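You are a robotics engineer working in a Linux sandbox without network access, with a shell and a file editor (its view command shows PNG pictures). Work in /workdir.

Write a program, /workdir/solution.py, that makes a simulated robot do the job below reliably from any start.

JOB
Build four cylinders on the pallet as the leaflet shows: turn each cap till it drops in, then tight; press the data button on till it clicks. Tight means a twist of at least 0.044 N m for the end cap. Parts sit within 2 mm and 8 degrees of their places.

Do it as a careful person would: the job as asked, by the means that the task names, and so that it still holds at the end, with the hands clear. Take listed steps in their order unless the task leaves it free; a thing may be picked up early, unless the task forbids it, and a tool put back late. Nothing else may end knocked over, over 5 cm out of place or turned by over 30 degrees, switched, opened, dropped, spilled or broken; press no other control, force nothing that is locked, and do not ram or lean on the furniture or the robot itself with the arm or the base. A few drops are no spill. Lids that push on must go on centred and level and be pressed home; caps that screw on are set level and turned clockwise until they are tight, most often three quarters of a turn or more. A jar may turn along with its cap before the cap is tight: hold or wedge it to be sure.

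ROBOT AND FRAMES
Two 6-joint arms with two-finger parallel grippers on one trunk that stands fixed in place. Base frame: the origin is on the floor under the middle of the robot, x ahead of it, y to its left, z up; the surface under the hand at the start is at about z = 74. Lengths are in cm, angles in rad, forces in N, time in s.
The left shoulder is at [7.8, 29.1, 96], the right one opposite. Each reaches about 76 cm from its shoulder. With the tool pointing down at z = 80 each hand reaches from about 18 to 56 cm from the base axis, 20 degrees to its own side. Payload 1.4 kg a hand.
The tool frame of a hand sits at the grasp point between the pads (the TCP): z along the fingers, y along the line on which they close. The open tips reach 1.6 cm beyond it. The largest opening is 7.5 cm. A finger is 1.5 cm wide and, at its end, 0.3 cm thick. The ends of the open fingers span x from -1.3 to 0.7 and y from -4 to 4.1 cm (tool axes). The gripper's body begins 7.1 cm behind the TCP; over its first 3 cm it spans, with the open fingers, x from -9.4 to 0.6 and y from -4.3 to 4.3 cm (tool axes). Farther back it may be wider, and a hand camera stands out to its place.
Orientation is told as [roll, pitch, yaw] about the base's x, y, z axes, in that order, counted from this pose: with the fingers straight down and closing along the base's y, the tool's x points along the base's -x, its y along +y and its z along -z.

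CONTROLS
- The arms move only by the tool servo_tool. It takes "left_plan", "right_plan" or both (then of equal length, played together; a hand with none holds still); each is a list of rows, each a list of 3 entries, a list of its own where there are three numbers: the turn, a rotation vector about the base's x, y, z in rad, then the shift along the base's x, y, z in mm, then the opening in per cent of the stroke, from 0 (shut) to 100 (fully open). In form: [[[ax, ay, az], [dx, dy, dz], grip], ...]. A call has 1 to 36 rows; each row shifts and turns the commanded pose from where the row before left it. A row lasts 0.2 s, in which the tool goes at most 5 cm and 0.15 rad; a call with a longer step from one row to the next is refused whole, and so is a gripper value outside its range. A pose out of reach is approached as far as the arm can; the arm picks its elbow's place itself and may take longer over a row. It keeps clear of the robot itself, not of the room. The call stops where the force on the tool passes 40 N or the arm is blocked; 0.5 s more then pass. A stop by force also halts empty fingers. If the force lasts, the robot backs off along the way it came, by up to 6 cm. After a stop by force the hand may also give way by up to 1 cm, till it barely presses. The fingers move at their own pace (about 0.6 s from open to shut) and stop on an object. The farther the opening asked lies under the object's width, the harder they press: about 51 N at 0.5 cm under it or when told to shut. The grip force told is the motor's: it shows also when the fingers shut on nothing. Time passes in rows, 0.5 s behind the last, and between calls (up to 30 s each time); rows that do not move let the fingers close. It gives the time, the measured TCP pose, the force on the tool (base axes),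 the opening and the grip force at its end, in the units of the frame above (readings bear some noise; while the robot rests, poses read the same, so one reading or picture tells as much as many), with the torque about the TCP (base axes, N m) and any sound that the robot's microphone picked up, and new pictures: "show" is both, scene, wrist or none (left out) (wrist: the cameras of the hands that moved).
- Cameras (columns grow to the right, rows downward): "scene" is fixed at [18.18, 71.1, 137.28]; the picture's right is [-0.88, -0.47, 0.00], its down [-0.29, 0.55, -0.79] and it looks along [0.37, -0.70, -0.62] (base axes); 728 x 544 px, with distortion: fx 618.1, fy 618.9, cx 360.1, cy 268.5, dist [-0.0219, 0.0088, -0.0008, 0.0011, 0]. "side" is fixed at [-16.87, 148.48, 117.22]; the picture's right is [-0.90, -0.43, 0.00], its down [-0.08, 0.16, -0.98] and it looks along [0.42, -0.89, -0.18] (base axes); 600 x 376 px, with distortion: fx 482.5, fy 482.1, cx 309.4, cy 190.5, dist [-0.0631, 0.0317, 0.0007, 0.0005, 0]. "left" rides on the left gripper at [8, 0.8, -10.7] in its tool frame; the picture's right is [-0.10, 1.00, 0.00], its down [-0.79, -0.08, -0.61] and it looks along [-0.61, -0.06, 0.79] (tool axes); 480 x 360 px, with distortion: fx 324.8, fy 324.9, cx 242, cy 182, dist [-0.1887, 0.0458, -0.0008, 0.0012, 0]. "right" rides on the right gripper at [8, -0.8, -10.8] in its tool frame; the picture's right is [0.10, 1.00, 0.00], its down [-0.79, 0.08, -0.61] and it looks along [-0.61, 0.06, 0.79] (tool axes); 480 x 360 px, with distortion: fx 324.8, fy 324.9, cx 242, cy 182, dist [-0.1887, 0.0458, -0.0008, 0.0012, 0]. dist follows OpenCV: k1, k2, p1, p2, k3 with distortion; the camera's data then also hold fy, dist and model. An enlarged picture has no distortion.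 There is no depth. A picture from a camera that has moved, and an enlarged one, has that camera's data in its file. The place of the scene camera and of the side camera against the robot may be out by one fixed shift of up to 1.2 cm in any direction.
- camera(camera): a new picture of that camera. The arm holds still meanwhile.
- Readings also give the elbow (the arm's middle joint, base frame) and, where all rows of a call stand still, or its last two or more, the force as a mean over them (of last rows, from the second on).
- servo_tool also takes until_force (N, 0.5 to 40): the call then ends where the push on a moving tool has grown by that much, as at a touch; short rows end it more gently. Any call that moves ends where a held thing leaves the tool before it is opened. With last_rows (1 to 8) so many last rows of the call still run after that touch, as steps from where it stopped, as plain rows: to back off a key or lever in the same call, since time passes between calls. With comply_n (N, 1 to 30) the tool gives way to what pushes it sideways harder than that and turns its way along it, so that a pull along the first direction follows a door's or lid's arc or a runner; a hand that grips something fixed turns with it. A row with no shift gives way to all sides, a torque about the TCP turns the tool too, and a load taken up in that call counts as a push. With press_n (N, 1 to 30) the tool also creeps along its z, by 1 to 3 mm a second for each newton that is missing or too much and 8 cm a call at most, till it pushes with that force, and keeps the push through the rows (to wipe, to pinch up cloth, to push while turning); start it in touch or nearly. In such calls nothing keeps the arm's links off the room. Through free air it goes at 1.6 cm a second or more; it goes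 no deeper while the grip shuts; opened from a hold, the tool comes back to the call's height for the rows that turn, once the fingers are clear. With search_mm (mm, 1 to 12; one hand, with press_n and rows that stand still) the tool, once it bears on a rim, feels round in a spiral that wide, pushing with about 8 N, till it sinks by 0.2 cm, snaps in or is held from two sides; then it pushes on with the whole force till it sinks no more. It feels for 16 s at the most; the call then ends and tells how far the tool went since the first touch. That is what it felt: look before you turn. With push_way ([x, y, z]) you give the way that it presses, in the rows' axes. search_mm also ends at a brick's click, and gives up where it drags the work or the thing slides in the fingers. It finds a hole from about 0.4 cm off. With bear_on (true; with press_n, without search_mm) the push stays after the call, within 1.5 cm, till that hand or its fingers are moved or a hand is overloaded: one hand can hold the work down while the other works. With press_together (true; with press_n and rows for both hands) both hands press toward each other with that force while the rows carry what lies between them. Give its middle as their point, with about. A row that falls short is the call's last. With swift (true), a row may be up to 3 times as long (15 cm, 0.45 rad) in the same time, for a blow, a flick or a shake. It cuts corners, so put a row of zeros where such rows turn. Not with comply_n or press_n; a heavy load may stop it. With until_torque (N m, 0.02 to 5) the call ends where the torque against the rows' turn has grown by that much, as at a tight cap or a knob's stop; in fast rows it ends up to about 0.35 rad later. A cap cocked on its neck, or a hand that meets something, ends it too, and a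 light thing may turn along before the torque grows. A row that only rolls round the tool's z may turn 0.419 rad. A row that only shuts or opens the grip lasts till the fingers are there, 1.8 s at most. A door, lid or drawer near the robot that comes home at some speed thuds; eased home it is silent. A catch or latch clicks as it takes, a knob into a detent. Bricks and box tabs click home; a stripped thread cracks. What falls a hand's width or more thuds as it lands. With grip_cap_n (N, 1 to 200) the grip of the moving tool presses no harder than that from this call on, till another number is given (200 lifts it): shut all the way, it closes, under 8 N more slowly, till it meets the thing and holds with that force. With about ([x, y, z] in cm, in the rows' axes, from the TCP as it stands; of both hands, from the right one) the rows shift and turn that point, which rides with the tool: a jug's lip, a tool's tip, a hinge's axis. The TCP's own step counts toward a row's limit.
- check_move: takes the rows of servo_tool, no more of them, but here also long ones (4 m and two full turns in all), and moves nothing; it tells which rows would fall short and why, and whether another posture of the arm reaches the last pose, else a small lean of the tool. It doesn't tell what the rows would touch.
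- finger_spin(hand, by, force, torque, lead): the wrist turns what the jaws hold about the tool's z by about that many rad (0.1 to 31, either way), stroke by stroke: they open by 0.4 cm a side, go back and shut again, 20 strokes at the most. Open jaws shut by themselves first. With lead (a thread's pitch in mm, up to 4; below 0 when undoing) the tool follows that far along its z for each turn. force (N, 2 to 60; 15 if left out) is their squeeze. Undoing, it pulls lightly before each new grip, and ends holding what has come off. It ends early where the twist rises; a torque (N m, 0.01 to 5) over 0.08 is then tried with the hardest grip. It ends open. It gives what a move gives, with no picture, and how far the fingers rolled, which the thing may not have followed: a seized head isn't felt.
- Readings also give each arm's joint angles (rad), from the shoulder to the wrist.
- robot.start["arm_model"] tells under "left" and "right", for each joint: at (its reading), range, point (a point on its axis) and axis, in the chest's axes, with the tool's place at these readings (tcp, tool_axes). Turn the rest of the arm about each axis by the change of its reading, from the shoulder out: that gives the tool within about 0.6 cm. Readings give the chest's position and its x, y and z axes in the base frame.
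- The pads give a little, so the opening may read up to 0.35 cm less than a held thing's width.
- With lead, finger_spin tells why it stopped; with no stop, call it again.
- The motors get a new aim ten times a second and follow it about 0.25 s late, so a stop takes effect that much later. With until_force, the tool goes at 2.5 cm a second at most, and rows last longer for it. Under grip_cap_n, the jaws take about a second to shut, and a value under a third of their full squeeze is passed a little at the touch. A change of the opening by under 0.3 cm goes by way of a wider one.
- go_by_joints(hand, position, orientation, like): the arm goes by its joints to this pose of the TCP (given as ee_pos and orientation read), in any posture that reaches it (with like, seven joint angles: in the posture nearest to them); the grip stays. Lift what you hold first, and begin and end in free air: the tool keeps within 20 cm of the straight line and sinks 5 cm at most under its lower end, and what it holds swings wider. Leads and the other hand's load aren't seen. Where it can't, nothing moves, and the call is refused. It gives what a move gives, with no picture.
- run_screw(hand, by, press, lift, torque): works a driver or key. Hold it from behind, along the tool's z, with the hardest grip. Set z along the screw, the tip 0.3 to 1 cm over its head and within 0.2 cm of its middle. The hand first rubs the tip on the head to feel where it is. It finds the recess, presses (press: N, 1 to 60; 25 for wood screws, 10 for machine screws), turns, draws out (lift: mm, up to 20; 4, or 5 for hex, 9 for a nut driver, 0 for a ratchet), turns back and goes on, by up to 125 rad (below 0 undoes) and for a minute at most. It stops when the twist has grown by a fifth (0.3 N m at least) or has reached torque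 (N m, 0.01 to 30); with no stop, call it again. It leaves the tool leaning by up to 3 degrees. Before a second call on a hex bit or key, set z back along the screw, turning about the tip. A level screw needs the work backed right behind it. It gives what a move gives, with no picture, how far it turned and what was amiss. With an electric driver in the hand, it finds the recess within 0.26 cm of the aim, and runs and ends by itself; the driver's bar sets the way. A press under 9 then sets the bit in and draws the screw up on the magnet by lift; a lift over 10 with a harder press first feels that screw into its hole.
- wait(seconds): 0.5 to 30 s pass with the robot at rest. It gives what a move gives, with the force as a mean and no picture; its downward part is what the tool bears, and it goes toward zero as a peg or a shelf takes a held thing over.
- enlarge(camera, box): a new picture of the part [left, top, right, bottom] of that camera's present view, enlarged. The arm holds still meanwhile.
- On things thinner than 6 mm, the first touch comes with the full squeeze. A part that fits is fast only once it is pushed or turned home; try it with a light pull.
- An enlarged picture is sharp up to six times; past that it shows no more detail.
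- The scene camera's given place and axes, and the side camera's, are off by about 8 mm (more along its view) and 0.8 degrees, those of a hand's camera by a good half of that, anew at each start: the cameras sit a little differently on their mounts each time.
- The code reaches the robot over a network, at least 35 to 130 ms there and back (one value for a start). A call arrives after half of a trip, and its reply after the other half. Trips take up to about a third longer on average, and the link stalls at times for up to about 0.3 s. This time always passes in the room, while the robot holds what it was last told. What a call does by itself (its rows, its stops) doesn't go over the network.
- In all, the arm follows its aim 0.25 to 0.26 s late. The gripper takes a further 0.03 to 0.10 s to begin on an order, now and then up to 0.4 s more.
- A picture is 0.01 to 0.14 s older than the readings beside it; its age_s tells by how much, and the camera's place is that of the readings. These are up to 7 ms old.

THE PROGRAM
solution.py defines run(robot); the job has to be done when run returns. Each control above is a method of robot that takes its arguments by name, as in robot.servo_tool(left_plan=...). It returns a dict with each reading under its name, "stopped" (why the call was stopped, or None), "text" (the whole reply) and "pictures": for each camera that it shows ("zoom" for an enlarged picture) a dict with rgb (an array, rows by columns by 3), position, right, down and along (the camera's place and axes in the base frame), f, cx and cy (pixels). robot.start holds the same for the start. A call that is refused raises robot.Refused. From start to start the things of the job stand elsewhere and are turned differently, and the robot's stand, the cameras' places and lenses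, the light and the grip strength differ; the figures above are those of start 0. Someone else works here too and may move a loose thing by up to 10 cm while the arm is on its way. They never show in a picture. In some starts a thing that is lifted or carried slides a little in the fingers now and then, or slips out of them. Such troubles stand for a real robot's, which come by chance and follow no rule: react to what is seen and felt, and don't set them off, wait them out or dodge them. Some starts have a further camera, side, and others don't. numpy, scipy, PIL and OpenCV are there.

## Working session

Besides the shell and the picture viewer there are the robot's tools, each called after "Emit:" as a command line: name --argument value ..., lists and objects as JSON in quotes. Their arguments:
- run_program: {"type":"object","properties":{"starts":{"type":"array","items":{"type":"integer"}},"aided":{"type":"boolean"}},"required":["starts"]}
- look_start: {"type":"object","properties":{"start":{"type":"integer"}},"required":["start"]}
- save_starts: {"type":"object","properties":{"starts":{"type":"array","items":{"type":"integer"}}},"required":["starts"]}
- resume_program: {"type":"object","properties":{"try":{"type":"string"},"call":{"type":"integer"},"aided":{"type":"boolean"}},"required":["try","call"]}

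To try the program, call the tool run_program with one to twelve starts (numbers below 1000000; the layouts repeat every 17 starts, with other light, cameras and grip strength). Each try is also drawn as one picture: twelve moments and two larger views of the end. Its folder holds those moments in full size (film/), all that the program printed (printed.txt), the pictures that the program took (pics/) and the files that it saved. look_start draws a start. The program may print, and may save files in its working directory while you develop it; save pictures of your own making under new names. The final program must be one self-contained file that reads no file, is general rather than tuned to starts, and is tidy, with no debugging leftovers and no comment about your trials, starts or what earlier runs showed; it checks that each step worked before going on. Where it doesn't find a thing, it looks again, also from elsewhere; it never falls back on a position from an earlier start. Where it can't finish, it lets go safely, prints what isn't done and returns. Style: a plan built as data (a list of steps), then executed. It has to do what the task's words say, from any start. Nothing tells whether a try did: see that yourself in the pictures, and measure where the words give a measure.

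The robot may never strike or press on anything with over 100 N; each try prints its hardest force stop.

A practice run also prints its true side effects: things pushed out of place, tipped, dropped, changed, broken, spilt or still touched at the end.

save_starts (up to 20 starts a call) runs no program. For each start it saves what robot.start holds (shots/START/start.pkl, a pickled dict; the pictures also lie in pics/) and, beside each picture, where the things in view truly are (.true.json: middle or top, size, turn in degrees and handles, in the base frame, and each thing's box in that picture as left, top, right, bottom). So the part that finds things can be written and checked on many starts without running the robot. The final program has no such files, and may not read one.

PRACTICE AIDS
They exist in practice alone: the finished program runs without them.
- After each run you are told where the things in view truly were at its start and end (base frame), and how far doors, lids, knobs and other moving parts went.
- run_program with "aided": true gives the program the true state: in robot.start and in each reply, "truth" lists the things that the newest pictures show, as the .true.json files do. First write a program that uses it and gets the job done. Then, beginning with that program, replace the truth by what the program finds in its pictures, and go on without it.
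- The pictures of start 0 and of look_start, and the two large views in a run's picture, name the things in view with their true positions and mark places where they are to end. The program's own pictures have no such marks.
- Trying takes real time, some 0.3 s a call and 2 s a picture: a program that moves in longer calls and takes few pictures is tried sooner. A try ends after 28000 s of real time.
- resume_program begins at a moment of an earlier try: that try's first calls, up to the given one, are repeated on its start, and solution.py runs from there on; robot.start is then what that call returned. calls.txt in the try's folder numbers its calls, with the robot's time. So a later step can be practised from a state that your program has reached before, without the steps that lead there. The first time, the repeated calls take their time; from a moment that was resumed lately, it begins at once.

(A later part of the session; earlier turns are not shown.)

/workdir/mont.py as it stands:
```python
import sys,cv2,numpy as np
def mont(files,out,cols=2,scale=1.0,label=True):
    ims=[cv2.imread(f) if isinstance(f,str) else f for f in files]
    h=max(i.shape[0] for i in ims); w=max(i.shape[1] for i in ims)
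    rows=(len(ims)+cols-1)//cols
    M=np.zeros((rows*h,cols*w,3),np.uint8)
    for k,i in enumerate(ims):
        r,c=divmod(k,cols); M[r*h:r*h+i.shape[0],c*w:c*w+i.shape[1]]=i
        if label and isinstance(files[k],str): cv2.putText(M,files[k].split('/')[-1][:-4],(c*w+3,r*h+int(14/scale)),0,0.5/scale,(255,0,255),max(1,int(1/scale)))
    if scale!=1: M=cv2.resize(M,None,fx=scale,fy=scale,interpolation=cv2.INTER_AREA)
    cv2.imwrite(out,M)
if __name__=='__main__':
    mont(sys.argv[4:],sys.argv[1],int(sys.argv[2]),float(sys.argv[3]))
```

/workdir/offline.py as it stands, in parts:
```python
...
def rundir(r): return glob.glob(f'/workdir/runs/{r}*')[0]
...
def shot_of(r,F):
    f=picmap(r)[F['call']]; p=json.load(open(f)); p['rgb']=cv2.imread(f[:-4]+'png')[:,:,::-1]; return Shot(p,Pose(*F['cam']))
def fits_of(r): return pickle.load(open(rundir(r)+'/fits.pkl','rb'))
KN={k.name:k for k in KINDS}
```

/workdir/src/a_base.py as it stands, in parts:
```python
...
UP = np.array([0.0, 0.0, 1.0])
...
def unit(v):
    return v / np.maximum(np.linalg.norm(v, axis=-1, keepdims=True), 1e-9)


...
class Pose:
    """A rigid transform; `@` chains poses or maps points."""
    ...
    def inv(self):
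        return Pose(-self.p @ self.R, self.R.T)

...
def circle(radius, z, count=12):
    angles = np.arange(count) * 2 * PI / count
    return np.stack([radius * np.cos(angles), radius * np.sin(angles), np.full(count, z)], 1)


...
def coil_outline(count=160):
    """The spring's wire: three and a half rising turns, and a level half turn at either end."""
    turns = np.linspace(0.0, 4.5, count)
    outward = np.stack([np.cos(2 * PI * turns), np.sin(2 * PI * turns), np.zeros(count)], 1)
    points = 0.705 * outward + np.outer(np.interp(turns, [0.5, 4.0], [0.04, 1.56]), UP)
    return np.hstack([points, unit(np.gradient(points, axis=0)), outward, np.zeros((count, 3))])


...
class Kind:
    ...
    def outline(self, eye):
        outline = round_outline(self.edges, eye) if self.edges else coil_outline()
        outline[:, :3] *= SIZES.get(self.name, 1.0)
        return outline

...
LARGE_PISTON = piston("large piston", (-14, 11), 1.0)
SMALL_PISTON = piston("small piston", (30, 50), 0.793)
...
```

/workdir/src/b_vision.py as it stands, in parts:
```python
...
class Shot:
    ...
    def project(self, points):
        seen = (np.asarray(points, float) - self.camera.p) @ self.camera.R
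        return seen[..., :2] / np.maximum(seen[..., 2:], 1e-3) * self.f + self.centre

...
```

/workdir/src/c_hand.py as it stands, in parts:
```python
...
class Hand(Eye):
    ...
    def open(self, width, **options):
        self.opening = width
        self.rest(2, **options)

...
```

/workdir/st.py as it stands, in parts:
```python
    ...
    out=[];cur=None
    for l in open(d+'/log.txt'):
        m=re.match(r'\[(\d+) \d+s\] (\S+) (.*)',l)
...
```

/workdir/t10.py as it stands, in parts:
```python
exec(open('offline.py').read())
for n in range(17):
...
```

```bash
cd /workdir && ls runs/031_start3 | grep -E 'o(59[0-9]|60[0-9]|62[0-9])' | tr '\n' ' '; python3 - <<'E'
exec(open('offline.py').read())
ims=[]
for r,calls in (('031_start3',(597,606,621,732,747,793)),):
    F=fits_of(r)
    for c in calls:
        f=[x for x in F if x['call']==c and x['kind']=='spring'][-1]
        s=shot_of(r,f); px=s.project(f['pose'][0]+UP*.5); k=4
        im=cv2.resize(s.rgb,None,fx=k,fy=k,interpolation=cv2.INTER_CUBIC).clip(0,255).astype(np.uint8)[:,:,::-1]
        x,y=(px*k).astype(int); im=cv2.copyMakeBorder(im,400,400,400,400,0)[y+400-300:y+400+300,x+400-300:x+400+300].copy()
        cv2.putText(im,str(c),(5,25),0,1,(255,255,255),2); ims.append(im)
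cv2.imwrite('m.png',np.vstack([np.hstack(ims[:3]),np.hstack(ims[3:])]))
E
```

```text
o590_pallet.jpg o591_spring.jpg o591_wide-bore_barrel.jpg o593_pallet.jpg o594_spring.jpg o594_wide-bore_barrel.jpg o596_pallet.jpg o597_spring.jpg o597_wide-bore_barrel.jpg o599_pallet.jpg o600_spring.jpg o600_wide-bore_barrel.jpg o602_pallet.jpg o603_spring.jpg o603_wide-bore_barrel.jpg o605_pallet.jpg o606_spring.jpg o606_wide-bore_barrel.jpg o608_pallet.jpg o609_spring.jpg o609_wide-bore_barrel.jpg o620_pallet.jpg o621_spring.jpg o621_wide-bore_barrel.jpg o625_pallet.jpg o626_spring.jpg o629_spring.jpg 
```

View /workdir/m.png

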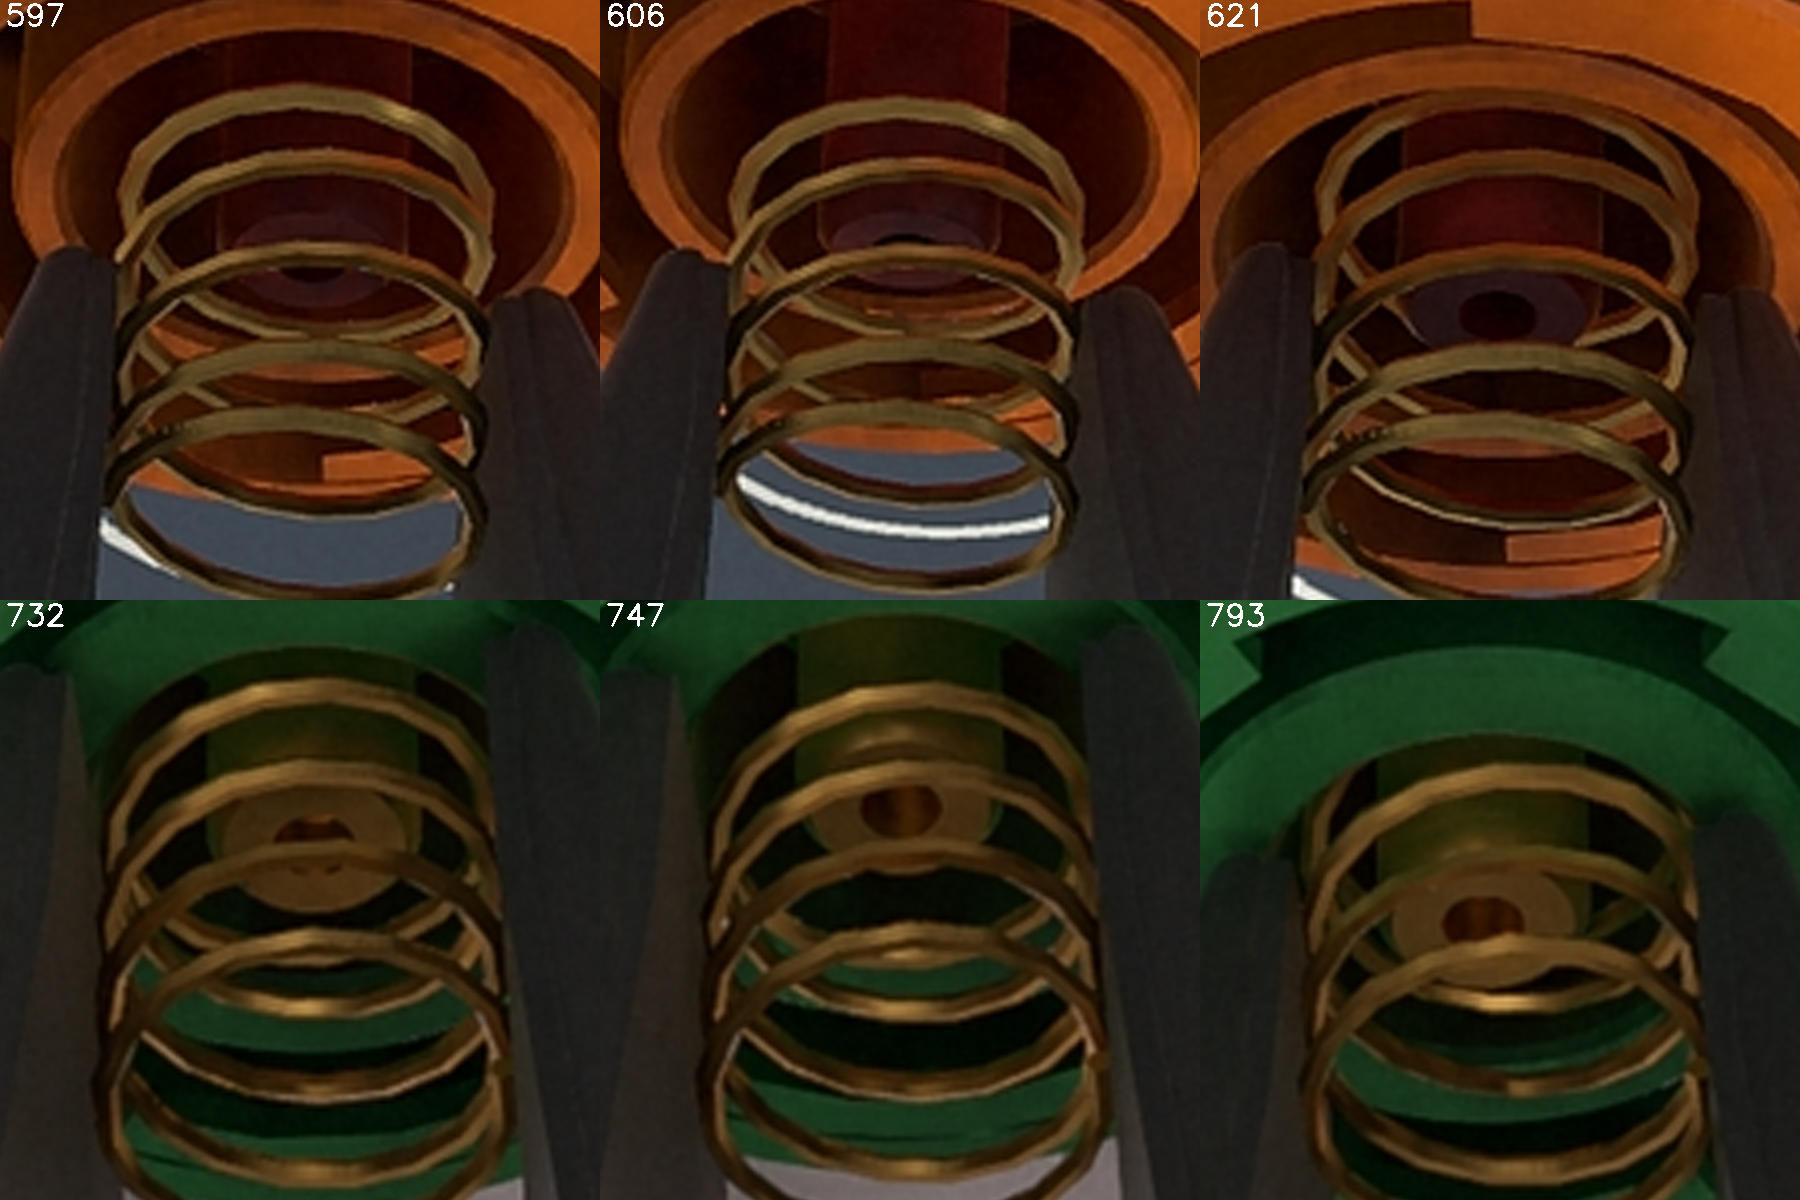

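```bash
cd /workdir && cat > an1.py <<'E'
exec(open('offline.py').read())
import re,sys
for r in sys.argv[2:]:
    F=fits_of(r); L=open(rundir(r)+'/log.txt').read().split('\n'); out=[]
    for l in L:
        m=re.match(r'\[(\d+) \d+s\] (peck|hover) (.*?) \[(.*?)\] \[(.*?)\]',l)
        if 'STEP' in l and out: print(r,' '.join(out)); out=[]
        if m and re.search(sys.argv[1],m[3]):
            f=[x for x in F if x['call']==int(m[1]) and x['kind']==m[3]][-1]
            d=unit((f['pose'][0]-f['cam'][0])*[1,1,0]); off=np.array(eval(m[4]))
            if not out: out.append(m[3][:8]+'@'+m[1])
            out.append(f"{'h' if m[2]=='hover' else ''}({off@d:+.2f},{off@np.cross(UP,d):+.2f},{off[2]:+.2f})".replace('0.','.'))
    if out: print(r,' '.join(out))
E
python3 an1.py . 031_start1 031_start3 031_start5 031_start7 | sed 's/031_start//'
```

```text
1 data but@78 h(-.02,+.13,+.51) (+.20,+.07,+.06) (-.05,-.01,-.44)
1 wide-bor@134 h(-.07,+.11,+.74) (+.16,+.08,+.02) (+.06,+.04,+.03) (+.03,-.09,+.04) (-.15,-.06,-.32)
1 narrow-b@169 h(-.28,+.38,+.37) (+.42,+.23,+.02) (-.10,-.07,+.02) (-.04,-.08,+.02) (-.05,-.06,+.04) (-.04,-.08,+.02) (-.14,-.06,+.03) (+.08,+.20,+.04) h(+.12,-.00,+1.32) (+.22,-.07,+.02) (-.10,-.09,-.43)
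1 narrow-b@238 h(+.17,+.21,+.68) (-.13,-.06,-.54)
1 wide-bor@263 h(-.07,+.19,+.43) (+.15,+.03,+.08) (-.10,-.16,+.06) (-.13,-.08,-.30)
1 large pi@292 h(-.15,-.21,+.71) (+.13,-.06,-.54)
1 small pi@315 h(-.15,+.11,+.55) (+.13,-.04,-.37)
1 small pi@338 h(-.13,-.11,+.69) (+.07,-.05,-.48)
1 large pi@364 h(-.13,+.16,+.47) (+.16,-.01,-.51)
1 spring@399 h(-.11,+.48,+.57) (+.34,+.05,+.19) (+.05,+.02,+.23) (-.42,-.01,+.28) (-.31,-.07,-.45)
3 data but@240 h(+.14,-.01,+.64) (+.14,-.03,+.01) (-.07,-.02,-.47)
3 wide-bor@280 h(-.04,+.29,+.78) (+.15,+.01,+.02) (-.16,-.06,-.40)
3 narrow-b@310 h(+.22,-.04,+.73) (+.11,-.08,+.03) (-.21,-.17,-.60)
3 narrow-b@338 h(-.16,+.01,+.41) (+.42,-.08,+.07) (-.30,-.06,+.07) (-.19,-.06,-.26)
3 wide-bor@369 h(-.24,+.08,+.42) (+.33,-.07,+.05) (-.11,-.13,+.14) (-.32,-.04,-.19) (+.32,+.02,+.06) (-.25,-.13,+.13) (-.24,+.01,-.21) (+.29,+.04,+.07) h(+.25,+.03,+1.68) (+.18,+.02,+.05) (-.31,-.01,-.45)
3 large pi@440 h(-.01,-.12,+.62) (-.09,-.02,+.02) (-.17,-.00,-.10) (+.34,+.10,-.10) (-.10,+.05,+.03) (-.05,-.05,-.23) (+.26,+.02,-.09) (-.01,-.13,-.05) h(+.12,-.06,+1.43) (+.04,+.01,-.32)
3 small pi@491 h(-.24,-.21,+.48) (+.30,-.05,-.02) (-.06,+.00,-.33)
3 small pi@530 h(-.12,-.09,+.64) (+.20,-.04,-.03) (-.03,-.01,-.36)
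3 large pi@559 h(-.23,-.11,+.60) (+.25,+.08,-.09) (-.03,-.00,-.10) (+.11,-.01,-.45)
3 spring@591 h(+.03,+.23,+.63) (+.45,+.01,+.15) (-.28,-.02,+.23) (-.09,-.17,+.20) (-.22,-.03,+.21) (+.01,+.00,+.25) (-.54,+.04,+.26) (-.28,+.03,+.24) h(+.23,+.00,+1.66) (+.14,+.05,-.44)
3 spring@642 h(-.07,+.22,+.58) (+.42,+.11,+.20) (-.13,-.02,+.24) (-.24,-.05,+.20) (-.24,-.03,+.20) (-.19,-.00,+.20) (-.26,+.05,+.21) (-.14,+.04,+.22) h(+.15,+.02,+1.36) (+.13,-.06,+.08) (-.15,-.03,-.44)
3 spring@699 h(+.04,+.52,+.61) (+.33,-.13,+.20) (-.24,-.07,+.24) (-.27,-.04,+.25) (-.17,-.07,+.19) (-.00,+.14,+.15) (-.25,+.08,+.26) (-.20,+.08,+.23) h(+.23,-.03,+1.44) (+.06,-.08,+.12) (-.06,-.04,+.02) (-.03,-.00,+.16) (-.08,-.02,+.03) (-.04,+.03,+.05) (-.11,+.01,+.02) (+.01,+.00,+.17) h(-.30,+.34,+.43) (+.49,-.05,+.21) (-.15,-.00,+.27) (-.29,-.03,+.24) (-.19,-.06,+.09) (-.18,-.00,+.10) (-.06,+.05,-.44)
5 data but@133 h(+.06,+.00,+.68) (+.12,-.03,+.03) (-.02,-.02,-.48)
5 wide-bor@171 h(+.03,-.11,+.71) (+.29,-.12,+.07) (-.16,-.14,+.10) (-.17,-.02,-.44)
5 narrow-b@201 h(-.02,-.17,+.45) (-.07,-.03,-.42)
5 narrow-b@227 h(-.00,+.11,+.59) (+.15,-.05,+.05) (-.26,-.07,-.40)
5 wide-bor@254 h(-.30,+.19,+.59) (+.16,+.18,+.13) (+.04,+.08,+.13) (-.14,+.03,-.38)
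5 large pi@283 h(-.02,+.16,+.61) (-.01,-.02,-.23) (+.03,-.05,-.23) (-.04,-.07,-.18) (-.01,-.00,-.19) (+.03,-.01,-.40)
5 small pi@330 h(+.11,-.06,+.81) (+.03,-.01,-.65)
5 small pi@354 h(-.12,+.08,+.83) (+.22,+.05,+.29) (-.11,-.04,+.22) (-.02,-.06,+.20) (-.08,-.03,+.12) (-.02,-.06,+.08) (-.06,+.02,+.13) (-.13,-.02,+.19) h(+.20,+.07,+1.31) (-.09,-.01,-.26)
5 large pi@415 h(+.09,+.05,+.65) (+.01,-.03,-.11) (-.01,+.08,-.03) (+.07,-.00,-.54)
5 spring@471 h(-.07,+.02,+.48) (+.27,-.05,+.17) (-.40,-.06,-.38)
5 spring@517 h(+.13,-.10,+.70) (+.21,-.14,+.18) (-.04,-.06,+.23) (-.20,-.04,+.25) (-.39,-.06,+.19) (-.24,-.04,+.22) (-.26,-.04,+.22) (-.13,-.00,+.24) h(+.13,+.23,+1.34) (+.19,+.13,+.19) (+.22,+.02,+.09) (-.30,-.17,+.22) (-.22,-.15,+.20) (-.28,-.07,+.22) (-.12,+.21,+.20) (-.31,+.13,+.21) h(+.04,-.01,+.70) (+.10,-.04,+.11) (-.00,-.05,+.11) (-.12,-.11,+.08) (-.09,+.09,+.07) (-.08,+.03,-.56)
5 spring@639 h(+.03,-.20,+.70) (+.16,-.06,+.23) (+.23,-.03,+.11) (-.47,-.04,+.19) (-.25,+.05,+.21) (-.18,+.04,+.23) (-.16,+.03,+.22) (+.25,+.02,+.20) h(+.14,-.03,+1.22) (+.17,+.01,+.13) (-.14,+.03,+.04) (-.11,-.01,+.01) (-.16,-.07,-.30)
5 spring@740 h(+.06,+.15,+.69)
7 data but@105 h(+.01,+.56,+.62) (-.04,+.05,-.37)
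7 wide-bor@142 h(-.01,+.21,+.51) (+.24,+.04,+.10) (-.21,-.12,+.05) (+.06,-.06,+.03) (-.11,+.02,-.34)
7 narrow-b@176 h(+.01,+.26,+.49) (+.25,+.16,+.05) (-.19,-.03,+.08) (-.19,-.08,-.36)
7 narrow-b@207 h(-.04,+.28,+.61) (-.07,+.12,+.17) (-.04,+.01,-.40)
7 wide-bor@234 h(+.01,-.06,+.42) (+.22,-.04,+.05) (-.14,+.09,-.31)
7 large pi@260 h(+.15,+.27,+.51) (+.21,+.02,-.46)
7 small pi@283 h(-.03,+.17,+.58) (+.13,+.11,-.03) (+.02,-.12,-.05) (+.03,-.01,-.06) (-.13,-.04,+.03) (+.16,-.07,-.02) (-.04,+.04,-.05) (-.06,-.00,-.35)
7 small pi@326 h(-.03,-.11,+.61) (+.08,-.15,+.34) (-.14,-.02,+.17) (+.06,+.06,-.59)
7 large pi@366 h(-.15,+.14,+.63) (+.06,+.01,-.51)
```

```bash
cd /workdir && cat > an2.py <<'E'
exec(open('offline.py').read())
import sys
ims=[]
r=sys.argv[1]; F=fits_of(r)
for c in map(int,sys.argv[2:]):
    f=[x for x in F if x['call']==c and x['kind']=='spring'][-1]; b=[x for x in F if x['call']==c and 'barrel' in x['kind']][-1]
    s=shot_of(r,f); px=s.project(f['pose'][0]+UP*.3); k=3
    im=cv2.resize(s.rgb*1.5,None,fx=k,fy=k,interpolation=cv2.INTER_CUBIC).clip(0,255).astype(np.uint8)[:,:,::-1].copy()
    B=Pose(*b['pose']); S=Pose(*f['pose']); P=B@Pose(UP*.27); pk=LARGE_PISTON if 'wide' in b['kind'] else SMALL_PISTON
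    for pts,col in ((S@coil_outline()[:,:3],(255,255,0)),(B@KN[b['kind']].outline(B.inv()@s.camera.p)[:,:3],(255,255,255)),(P@circle(.149,2.2,20),(0,255,255)),(P@circle(.36,2.2,30),(0,255,255))):
        for a in s.project(pts): cv2.circle(im,tuple(int(q) for q in (a*k+(k-1)/2).round()),2,col,-1)
    x,y=(px*k).astype(int); im=cv2.copyMakeBorder(im,400,400,400,400,0)[y+400-300:y+400+300,x+400-300:x+400+300].copy()
    cv2.putText(im,str(c),(5,25),0,1,(255,255,255),2); ims.append(im)
cv2.imwrite('m.png',np.vstack([np.hstack(ims[:3]),np.hstack(ims[3:])]))
E
python3 an2.py 031_start3 597 606 621 732 747 793
```

```text
(no output)
```

View /workdir/m.png

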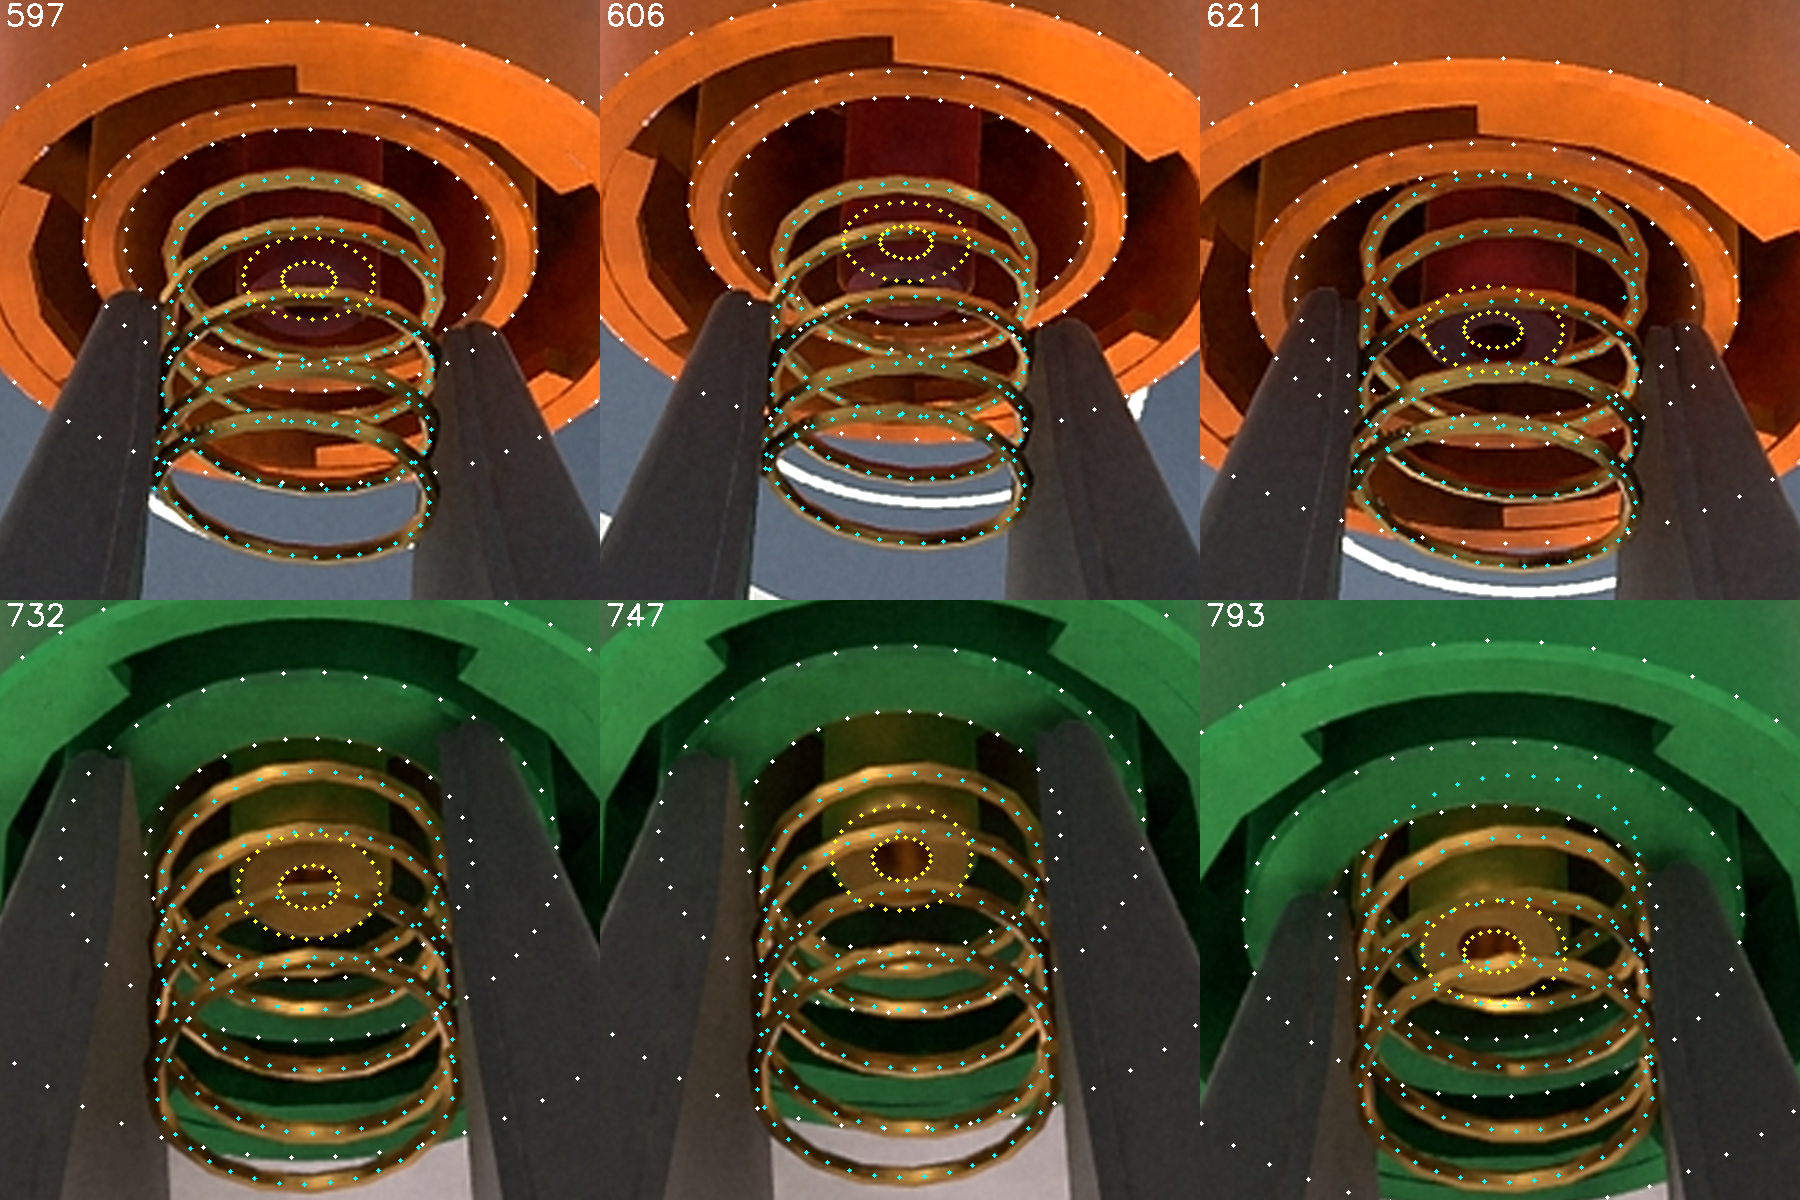

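```bash
cd /workdir && grep -E '^\[(79[0-9]) ' runs/031_start3/log.txt | cut -c1-190; echo; grep -E '^\[(68[3-9]|74[0-3]) ' runs/031_start5/log.txt | cut -c1-190; echo;  grep -E '^\[(37[4-9]|38[0-7]) ' runs/031_start7/log.txt | cut -c1-190; grep -h 'pallet \[' runs/031_start7/log.txt | grep -v fit; python3 mont.py m.png 3 0.62 runs/031_start3/o798_spring.jpg runs/031_start3/o797_pallet.jpg runs/031_start5/o686_spring.jpg runs/031_start5/o688_spring.jpg runs/031_start5/o743_spring.jpg runs/031_start7/o377_spring.jpg
```

```text
[790 792s]   fit 789 pallet [41.57,-4.7,78.14] moved [-0.04,-0.02,-0.01] yaw -2.88 tilt [0.0,-0.0] q 0.91 234
[790 792s]   fit 789 pallet [41.57,-4.7,78.16] moved [-0.0,-0.0,0.01] yaw -2.96 tilt [0.0,-0.1] q 0.87 309
[790 792s]   level l q [0.712,0.651,0.0,1.58,0.653,1.55,0.033] skew [-1.38,3.4,0.16] sag -0.04 P
[790 792s]   fit 790 spring [38.3,1.29,79.96] moved [-0.0,0.01,0.0] tilt [0.6,-0.5] q 0.73 143
[790 792s] grip [0.05,0.01,1.49] [-0.21,-0.0,-0.98] 1.46
[790 792s]   fit 790 narrow-bore barrel [38.43,1.17,77.54] moved [-0.08,0.09,0.09] tilt [0.1,-0.2] q 0.7 82
[790 792s] peck spring [-0.13,0.12,0.1] [0.64,-0.45] barrel z78.7 y147 t0
[791 795s]     l 9 d [0.05,-0.05,-0.0] w [-0.01,-0.01,0.0] -> [38.19,1.51,82.01] F [3.9,-3.8,0.8] T [0.07,0.1,-0.02] g 1.46 10.4  
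[793 795s]   fit 792 pallet [41.55,-4.75,78.21] moved [-0.02,-0.04,0.06] yaw -2.87 tilt [-0.1,0.1] q 0.92 237
[793 795s]   fit 792 pallet [41.55,-4.75,78.22] moved [-0.0,0.0,0.01] yaw -3.05 tilt [0.0,0.1] q 0.88 321
[793 795s]   level l q [0.714,0.648,0.0,1.602,0.618,1.552,0.031] skew [-1.44,3.44,0.17] sag -0.11 P
[793 795s]   fit 793 spring [38.4,1.22,79.44] moved [0.03,-0.02,-0.04] tilt [0.1,-0.6] q 0.69 112
[793 795s]   fit 793 spring [38.4,1.2,79.44] moved [0.04,-0.03,-0.05] tilt [0.1,-0.0] q 0.71 112
[793 795s] grip [0.01,0.01,1.55] [-0.21,-0.0,-0.98] 1.46
[793 795s]   fit 793 narrow-bore barrel [38.41,1.13,77.55] moved [-0.08,0.08,0.1] tilt [0.0,-0.1] q 0.69 86
[793 795s] peck spring [-0.01,0.08,-0.44] [0.06,-0.03] barrel z78.7 y147 t0
[794 797s]     l 1 d [0.0,0.0,-0.24] w [0.0,0.0,0.0] -> [38.12,1.44,81.9] F [0.5,0.5,1.5] T [0.04,0.06,-0.03] g 1.46 11.1  
[795 799s]     l 4 d [0.0,0.0,0.0] w [0.0,0.0,0.0] -> [38.24,1.33,81.99] F [1.9,-1.7,2.4] T [0.06,0.09,-0.02] g 2.37 0.0  
[796 800s]     l 4 d [0.0,0.0,3.0] w [0.0,0.0,0.0] -> [37.87,1.56,83.87] F [5.1,-2.4,-2.0] T [-0.06,-0.05,-0.08] g 2.37 0.0  
[798 800s]   fit 797 pallet [41.54,-4.73,78.21] moved [-0.01,0.02,0.06] yaw -2.88 tilt [-0.1,-0.1] q 0.89 261
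[798 800s]   fit 797 pallet [41.54,-4.72,78.22] moved [-0.0,0.01,0.01] yaw -2.93 tilt [-0.1,-0.1] q 0.8 348
[798 800s]   level l q [0.717,0.62,0.0,1.569,0.693,1.55,0.031] skew [-1.29,3.44,0.14] sag -0.19 P
[798 800s]   fit 798 spring [38.51,1.03,78.76] moved [0.05,-0.03,0.61] tilt [0.0,0.4] q 0.11 73
[798 800s]   fit 798 spring [38.38,1.11,79.89] moved [-0.09,0.05,0.12] tilt [1.4,0.7] q 0.28 160
[798 800s] inspect spring [-0.09,0.05,1.74] [1.39,0.65] 0.28 160 barrel z80.6 y148 t3
[798 800s] TROUBLE the spring is not seen on its place
[798 800s] GAVE UP 13 spring at pocket 4 the spring is not seen on its place
[798 800s] real 886.57 cpu 127.04

[683 690s]   fit 682 pallet [39.12,-8.66,78.16] moved [0.05,0.0,0.01] yaw 1.51 tilt [-0.2,0.1] q 0.92 240
[683 690s]   fit 682 pallet [39.1,-8.66,78.18] moved [-0.02,0.0,0.02] yaw 1.42 tilt [-0.3,0.1] q 0.87 332
[683 690s]   level r q [0.73,0.428,0.0,1.885,0.489,1.538,-0.047] skew [-0.02,0.17,2.25] sag 0.21 P
[683 690s]   fit 683 spring [35.48,-3.13,78.25] moved [-0.09,-0.03,0.1] tilt [0.1,-0.8] q 0.87 31
[683 690s] inspect spring [-0.09,-0.03,0.1] [0.13,-0.82] 0.87 31 barrel z78.7 y171 t0
[683 690s] SNAP 14
[683 690s] STEP 14 spring at pocket 2
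[684 694s]     r 14 d [10.34,-17.12,-2.63] w [0.06,-0.16,-0.26] -> [45.3,-20.72,81.78] F [0.0,0.2,3.3] T [-0.06,0.12,0.0] g 3.14 0.1  
[686 694s]   fit 686 spring [46.19,-21.56,74.01] moved [-0.25,-0.14,0.01] tilt [-0.1,0.2] q 0.89 160
[686 694s]   level r q [0.206,0.41,0.0,2.054,0.178,1.435,-0.283] skew [-0.26,0.17,2.38] sag 0.2 T
[687 696s]     r 4 d [0.02,-1.09,-4.0] w [-0.01,0.01,0.01] -> [45.36,-21.93,77.79] F [0.7,1.5,1.4] T [-0.05,0.09,-0.09] g 3.14 0.0  
[688 696s]   fit 688 spring [46.17,-21.52,74.0] moved [0.0,0.0,0.0] tilt [-0.0,0.0] q 0.0 160
[688 696s] TROUBLE the spring was lost from sight
[689 698s]     r 3 d [0.0,0.0,0.0] w [0.0,0.0,0.0] -> [45.21,-21.91,77.62] F [-1.6,-0.4,0.5] T [-0.02,0.05,0.03] g 4.14 0.0  
[740 740s]   fit 739 pallet [38.57,-8.72,78.15] moved [0.08,-0.09,0.0] yaw 1.6 tilt [-0.1,0.0] q 0.97 285
[740 740s]   fit 739 pallet [38.57,-8.71,78.15] moved [0.0,0.01,0.0] yaw 1.51 tilt [-0.2,0.0] q 0.89 388
[740 740s]   level r q [0.497,0.363,0.0,2.011,0.572,1.567,-0.033] skew [0.25,-0.28,2.26] sag 0.3 P
[740 740s]   fit 740 spring [35.28,-14.28,80.6] moved [-0.01,-0.01,0.03] tilt [-0.6,-0.0] q 0.83 148
[740 740s] grip [0.17,-0.0,1.54] [-0.19,0.0,-0.98] 1.46
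[740 740s]   fit 740 wide-bore barrel [35.3,-14.43,77.59] moved [-0.05,-0.01,0.14] tilt [0.2,0.1] q 0.95 110
[740 740s] hover spring [-0.02,0.16,0.69] [-0.55,-0.04]
[741 743s]     r 7 d [0.04,-0.16,-1.24] w [-0.0,0.01,0.0] -> [35.41,-14.28,82.1] F [0.4,0.8,4.8] T [-0.05,0.05,0.01] g 1.46 8.6  
[743 743s]   fit 742 pallet [38.53,-8.71,78.13] moved [-0.03,-0.0,-0.02] yaw 1.59 tilt [0.2,-0.0] q 0.96 282
[743 743s]   fit 742 pallet [38.52,-8.71,78.14] moved [-0.0,0.0,0.01] yaw 1.51 tilt [0.0,-0.0] q 0.88 378
[743 743s]   level r q [0.494,0.387,0.0,2.009,0.55,1.566,-0.038] skew [0.28,-0.29,2.26] sag 0.31 P
[743 743s]   fit 743 spring [35.57,-14.28,79.9] moved [-0.05,-0.02,-0.03] tilt [1.4,-0.0] q 0.27 150
[743 743s]   fit 743 spring [35.56,-14.27,79.62] moved [-0.05,-0.01,-0.31] tilt [-1.0,-0.9] q 0.26 145
[743 743s] TROUBLE the spring is not seen in the fingers
[743 743s] GAVE UP 14 spring at pocket 2 the spring is not seen in the fingers
[743 743s] real 839.68 cpu 129.45

[374 387s]   fit 373 pallet [45.04,13.88,78.17] moved [0.01,-0.01,0.02] yaw -9.08 tilt [-0.0,-0.1] q 0.86 298
[374 387s]   fit 373 pallet [45.02,13.89,78.18] moved [-0.01,0.01,0.01] yaw -9.14 tilt [0.0,-0.1] q 0.75 393
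[374 387s]   level l q [0.545,0.637,0.0,1.543,0.81,1.569,-0.009] skew [0.61,-2.22,-0.23] sag 0.42 P
[374 387s]   fit 374 large piston [40.83,8.94,77.86] moved [0.01,0.08,0.14] tilt [-0.4,1.0] q 0.92 36
[374 387s] inspect large piston [0.01,0.08,0.14] [-0.42,0.97] 0.92 36 barrel z78.7 y103 t0
[374 387s] SNAP 11
[374 387s] STEP 11 spring at pocket 1
[375 392s]     l 11 d [-0.06,-14.44,-2.52] w [0.0,-0.02,-0.25] -> [40.51,-5.81,81.78] F [-5.1,5.3,-0.4] T [0.02,0.01,-0.02] g 3.06 0.2  
[377 392s]   fit 377 spring [43.89,-2.97,74.58] moved [-0.53,0.1,0.58] tilt [-0.3,-0.3] q 0.82 160
[377 392s]   level l q [0.806,1.044,0.0,0.888,1.033,1.581,0.0] skew [0.99,-2.25,-0.31] sag -0.13 T
[377 392s] TROUBLE the spring stands elsewhere now
[378 394s]     l 3 d [0.0,0.0,0.0] w [0.0,0.0,0.0] -> [40.55,-5.78,81.82] F [-1.2,1.1,0.3] T [-0.03,-0.01,0.0] g 4.06 0.1  
[379 396s]     l 8 d [0.0,-0.0,4.81] w [-0.0,-0.0,0.0] -> [40.52,-5.66,85.93] F [7.4,-7.9,-0.3] T [-0.07,-0.06,0.0] g 4.06 0.0  
[380 402s]     l 27 d [-18.33,45.59,14.2] w [0.01,0.01,1.1] -> [22.44,40.04,100.45] F [0.0,-0.2,1.4] T [-0.09,0.04,-0.07] g 4.06 0.1  
[382 402s]   fit 382 pallet [42.66,11.29,78.02] moved [-0.01,-0.24,-0.13] yaw -8.19 tilt [-0.2,0.0] q 0.88 408
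[382 402s]   fit 382 pallet [42.67,11.28,78.01] moved [0.0,-0.01,-0.01] yaw -8.19 tilt [-0.2,0.0] q 0.88 408
[382 402s]   fit 382 pallet [42.67,11.28,78.01] moved [0.0,-0.0,-0.0] yaw -8.19 tilt [-0.2,0.0] q 0.87 408
[383 411s]     l 30 d [10.58,-56.72,-18.82] w [-0.02,-0.1,-0.84] -> [32.74,-16.14,81.04] F [-2.0,2.9,-0.5] T [0.05,-0.04,0.06] g 3.16 0.1  
[384 411s]   fit 384 spring [36.37,-15.84,73.89] moved [0.31,-0.2,-0.11] tilt [-3.2,0.8] q 0.38 160
[384 411s]   fit 384 spring [36.38,-15.86,74.08] moved [0.01,-0.01,0.19] tilt [-5.8,-0.4] q 0.54 160
[385 411s]   fit 385 spring [35.67,-13.29,74.03] moved [-0.37,0.85,0.03] tilt [1.0,1.2] q 0.2 60
[385 411s]   fit 384 spring [33.86,-17.18,74.0] moved [0.0,0.0,0.0] tilt [0.0,0.0] q 0.0 160
[387 411s]   fit 387 spring [37.49,-14.22,74.29] moved [-0.16,0.05,0.29] tilt [-1.3,-0.4] q 0.85 160
[387 411s]   level l q [1.051,1.309,0.0,0.394,1.248,1.71,0.494] skew [1.95,-1.29,-0.58] sag -0.3 T
[387 411s] TROUBLE the spring stands elsewhere now
[387 411s] GAVE UP 11 spring at pocket 1 the spring stands elsewhere now
[387 411s] real 432.14 cpu 53.78
[73 46s] pallet [45.35,13.9,78.15] 9.87 [] wid[46.0,26.0] sma[23.0,29.0] spr[41.0,-6.0] end[48.0,-10.0] spr[38.0,-17.0] spr[34.0,-17.0] spr[36.0,-22.0] dat[28.0,43.0] nar[25.0,35.0] lar[48.0,38.0] sma[29.0,4.0] end[23.0,-13.0] end[25.0,-1.0] end[50.0,-6.0] wid[28.0,19.0] wid[45.0,30.0] lar[27.0,14.0] lar[46.0,41.0] nar[22.0,16.0]
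```

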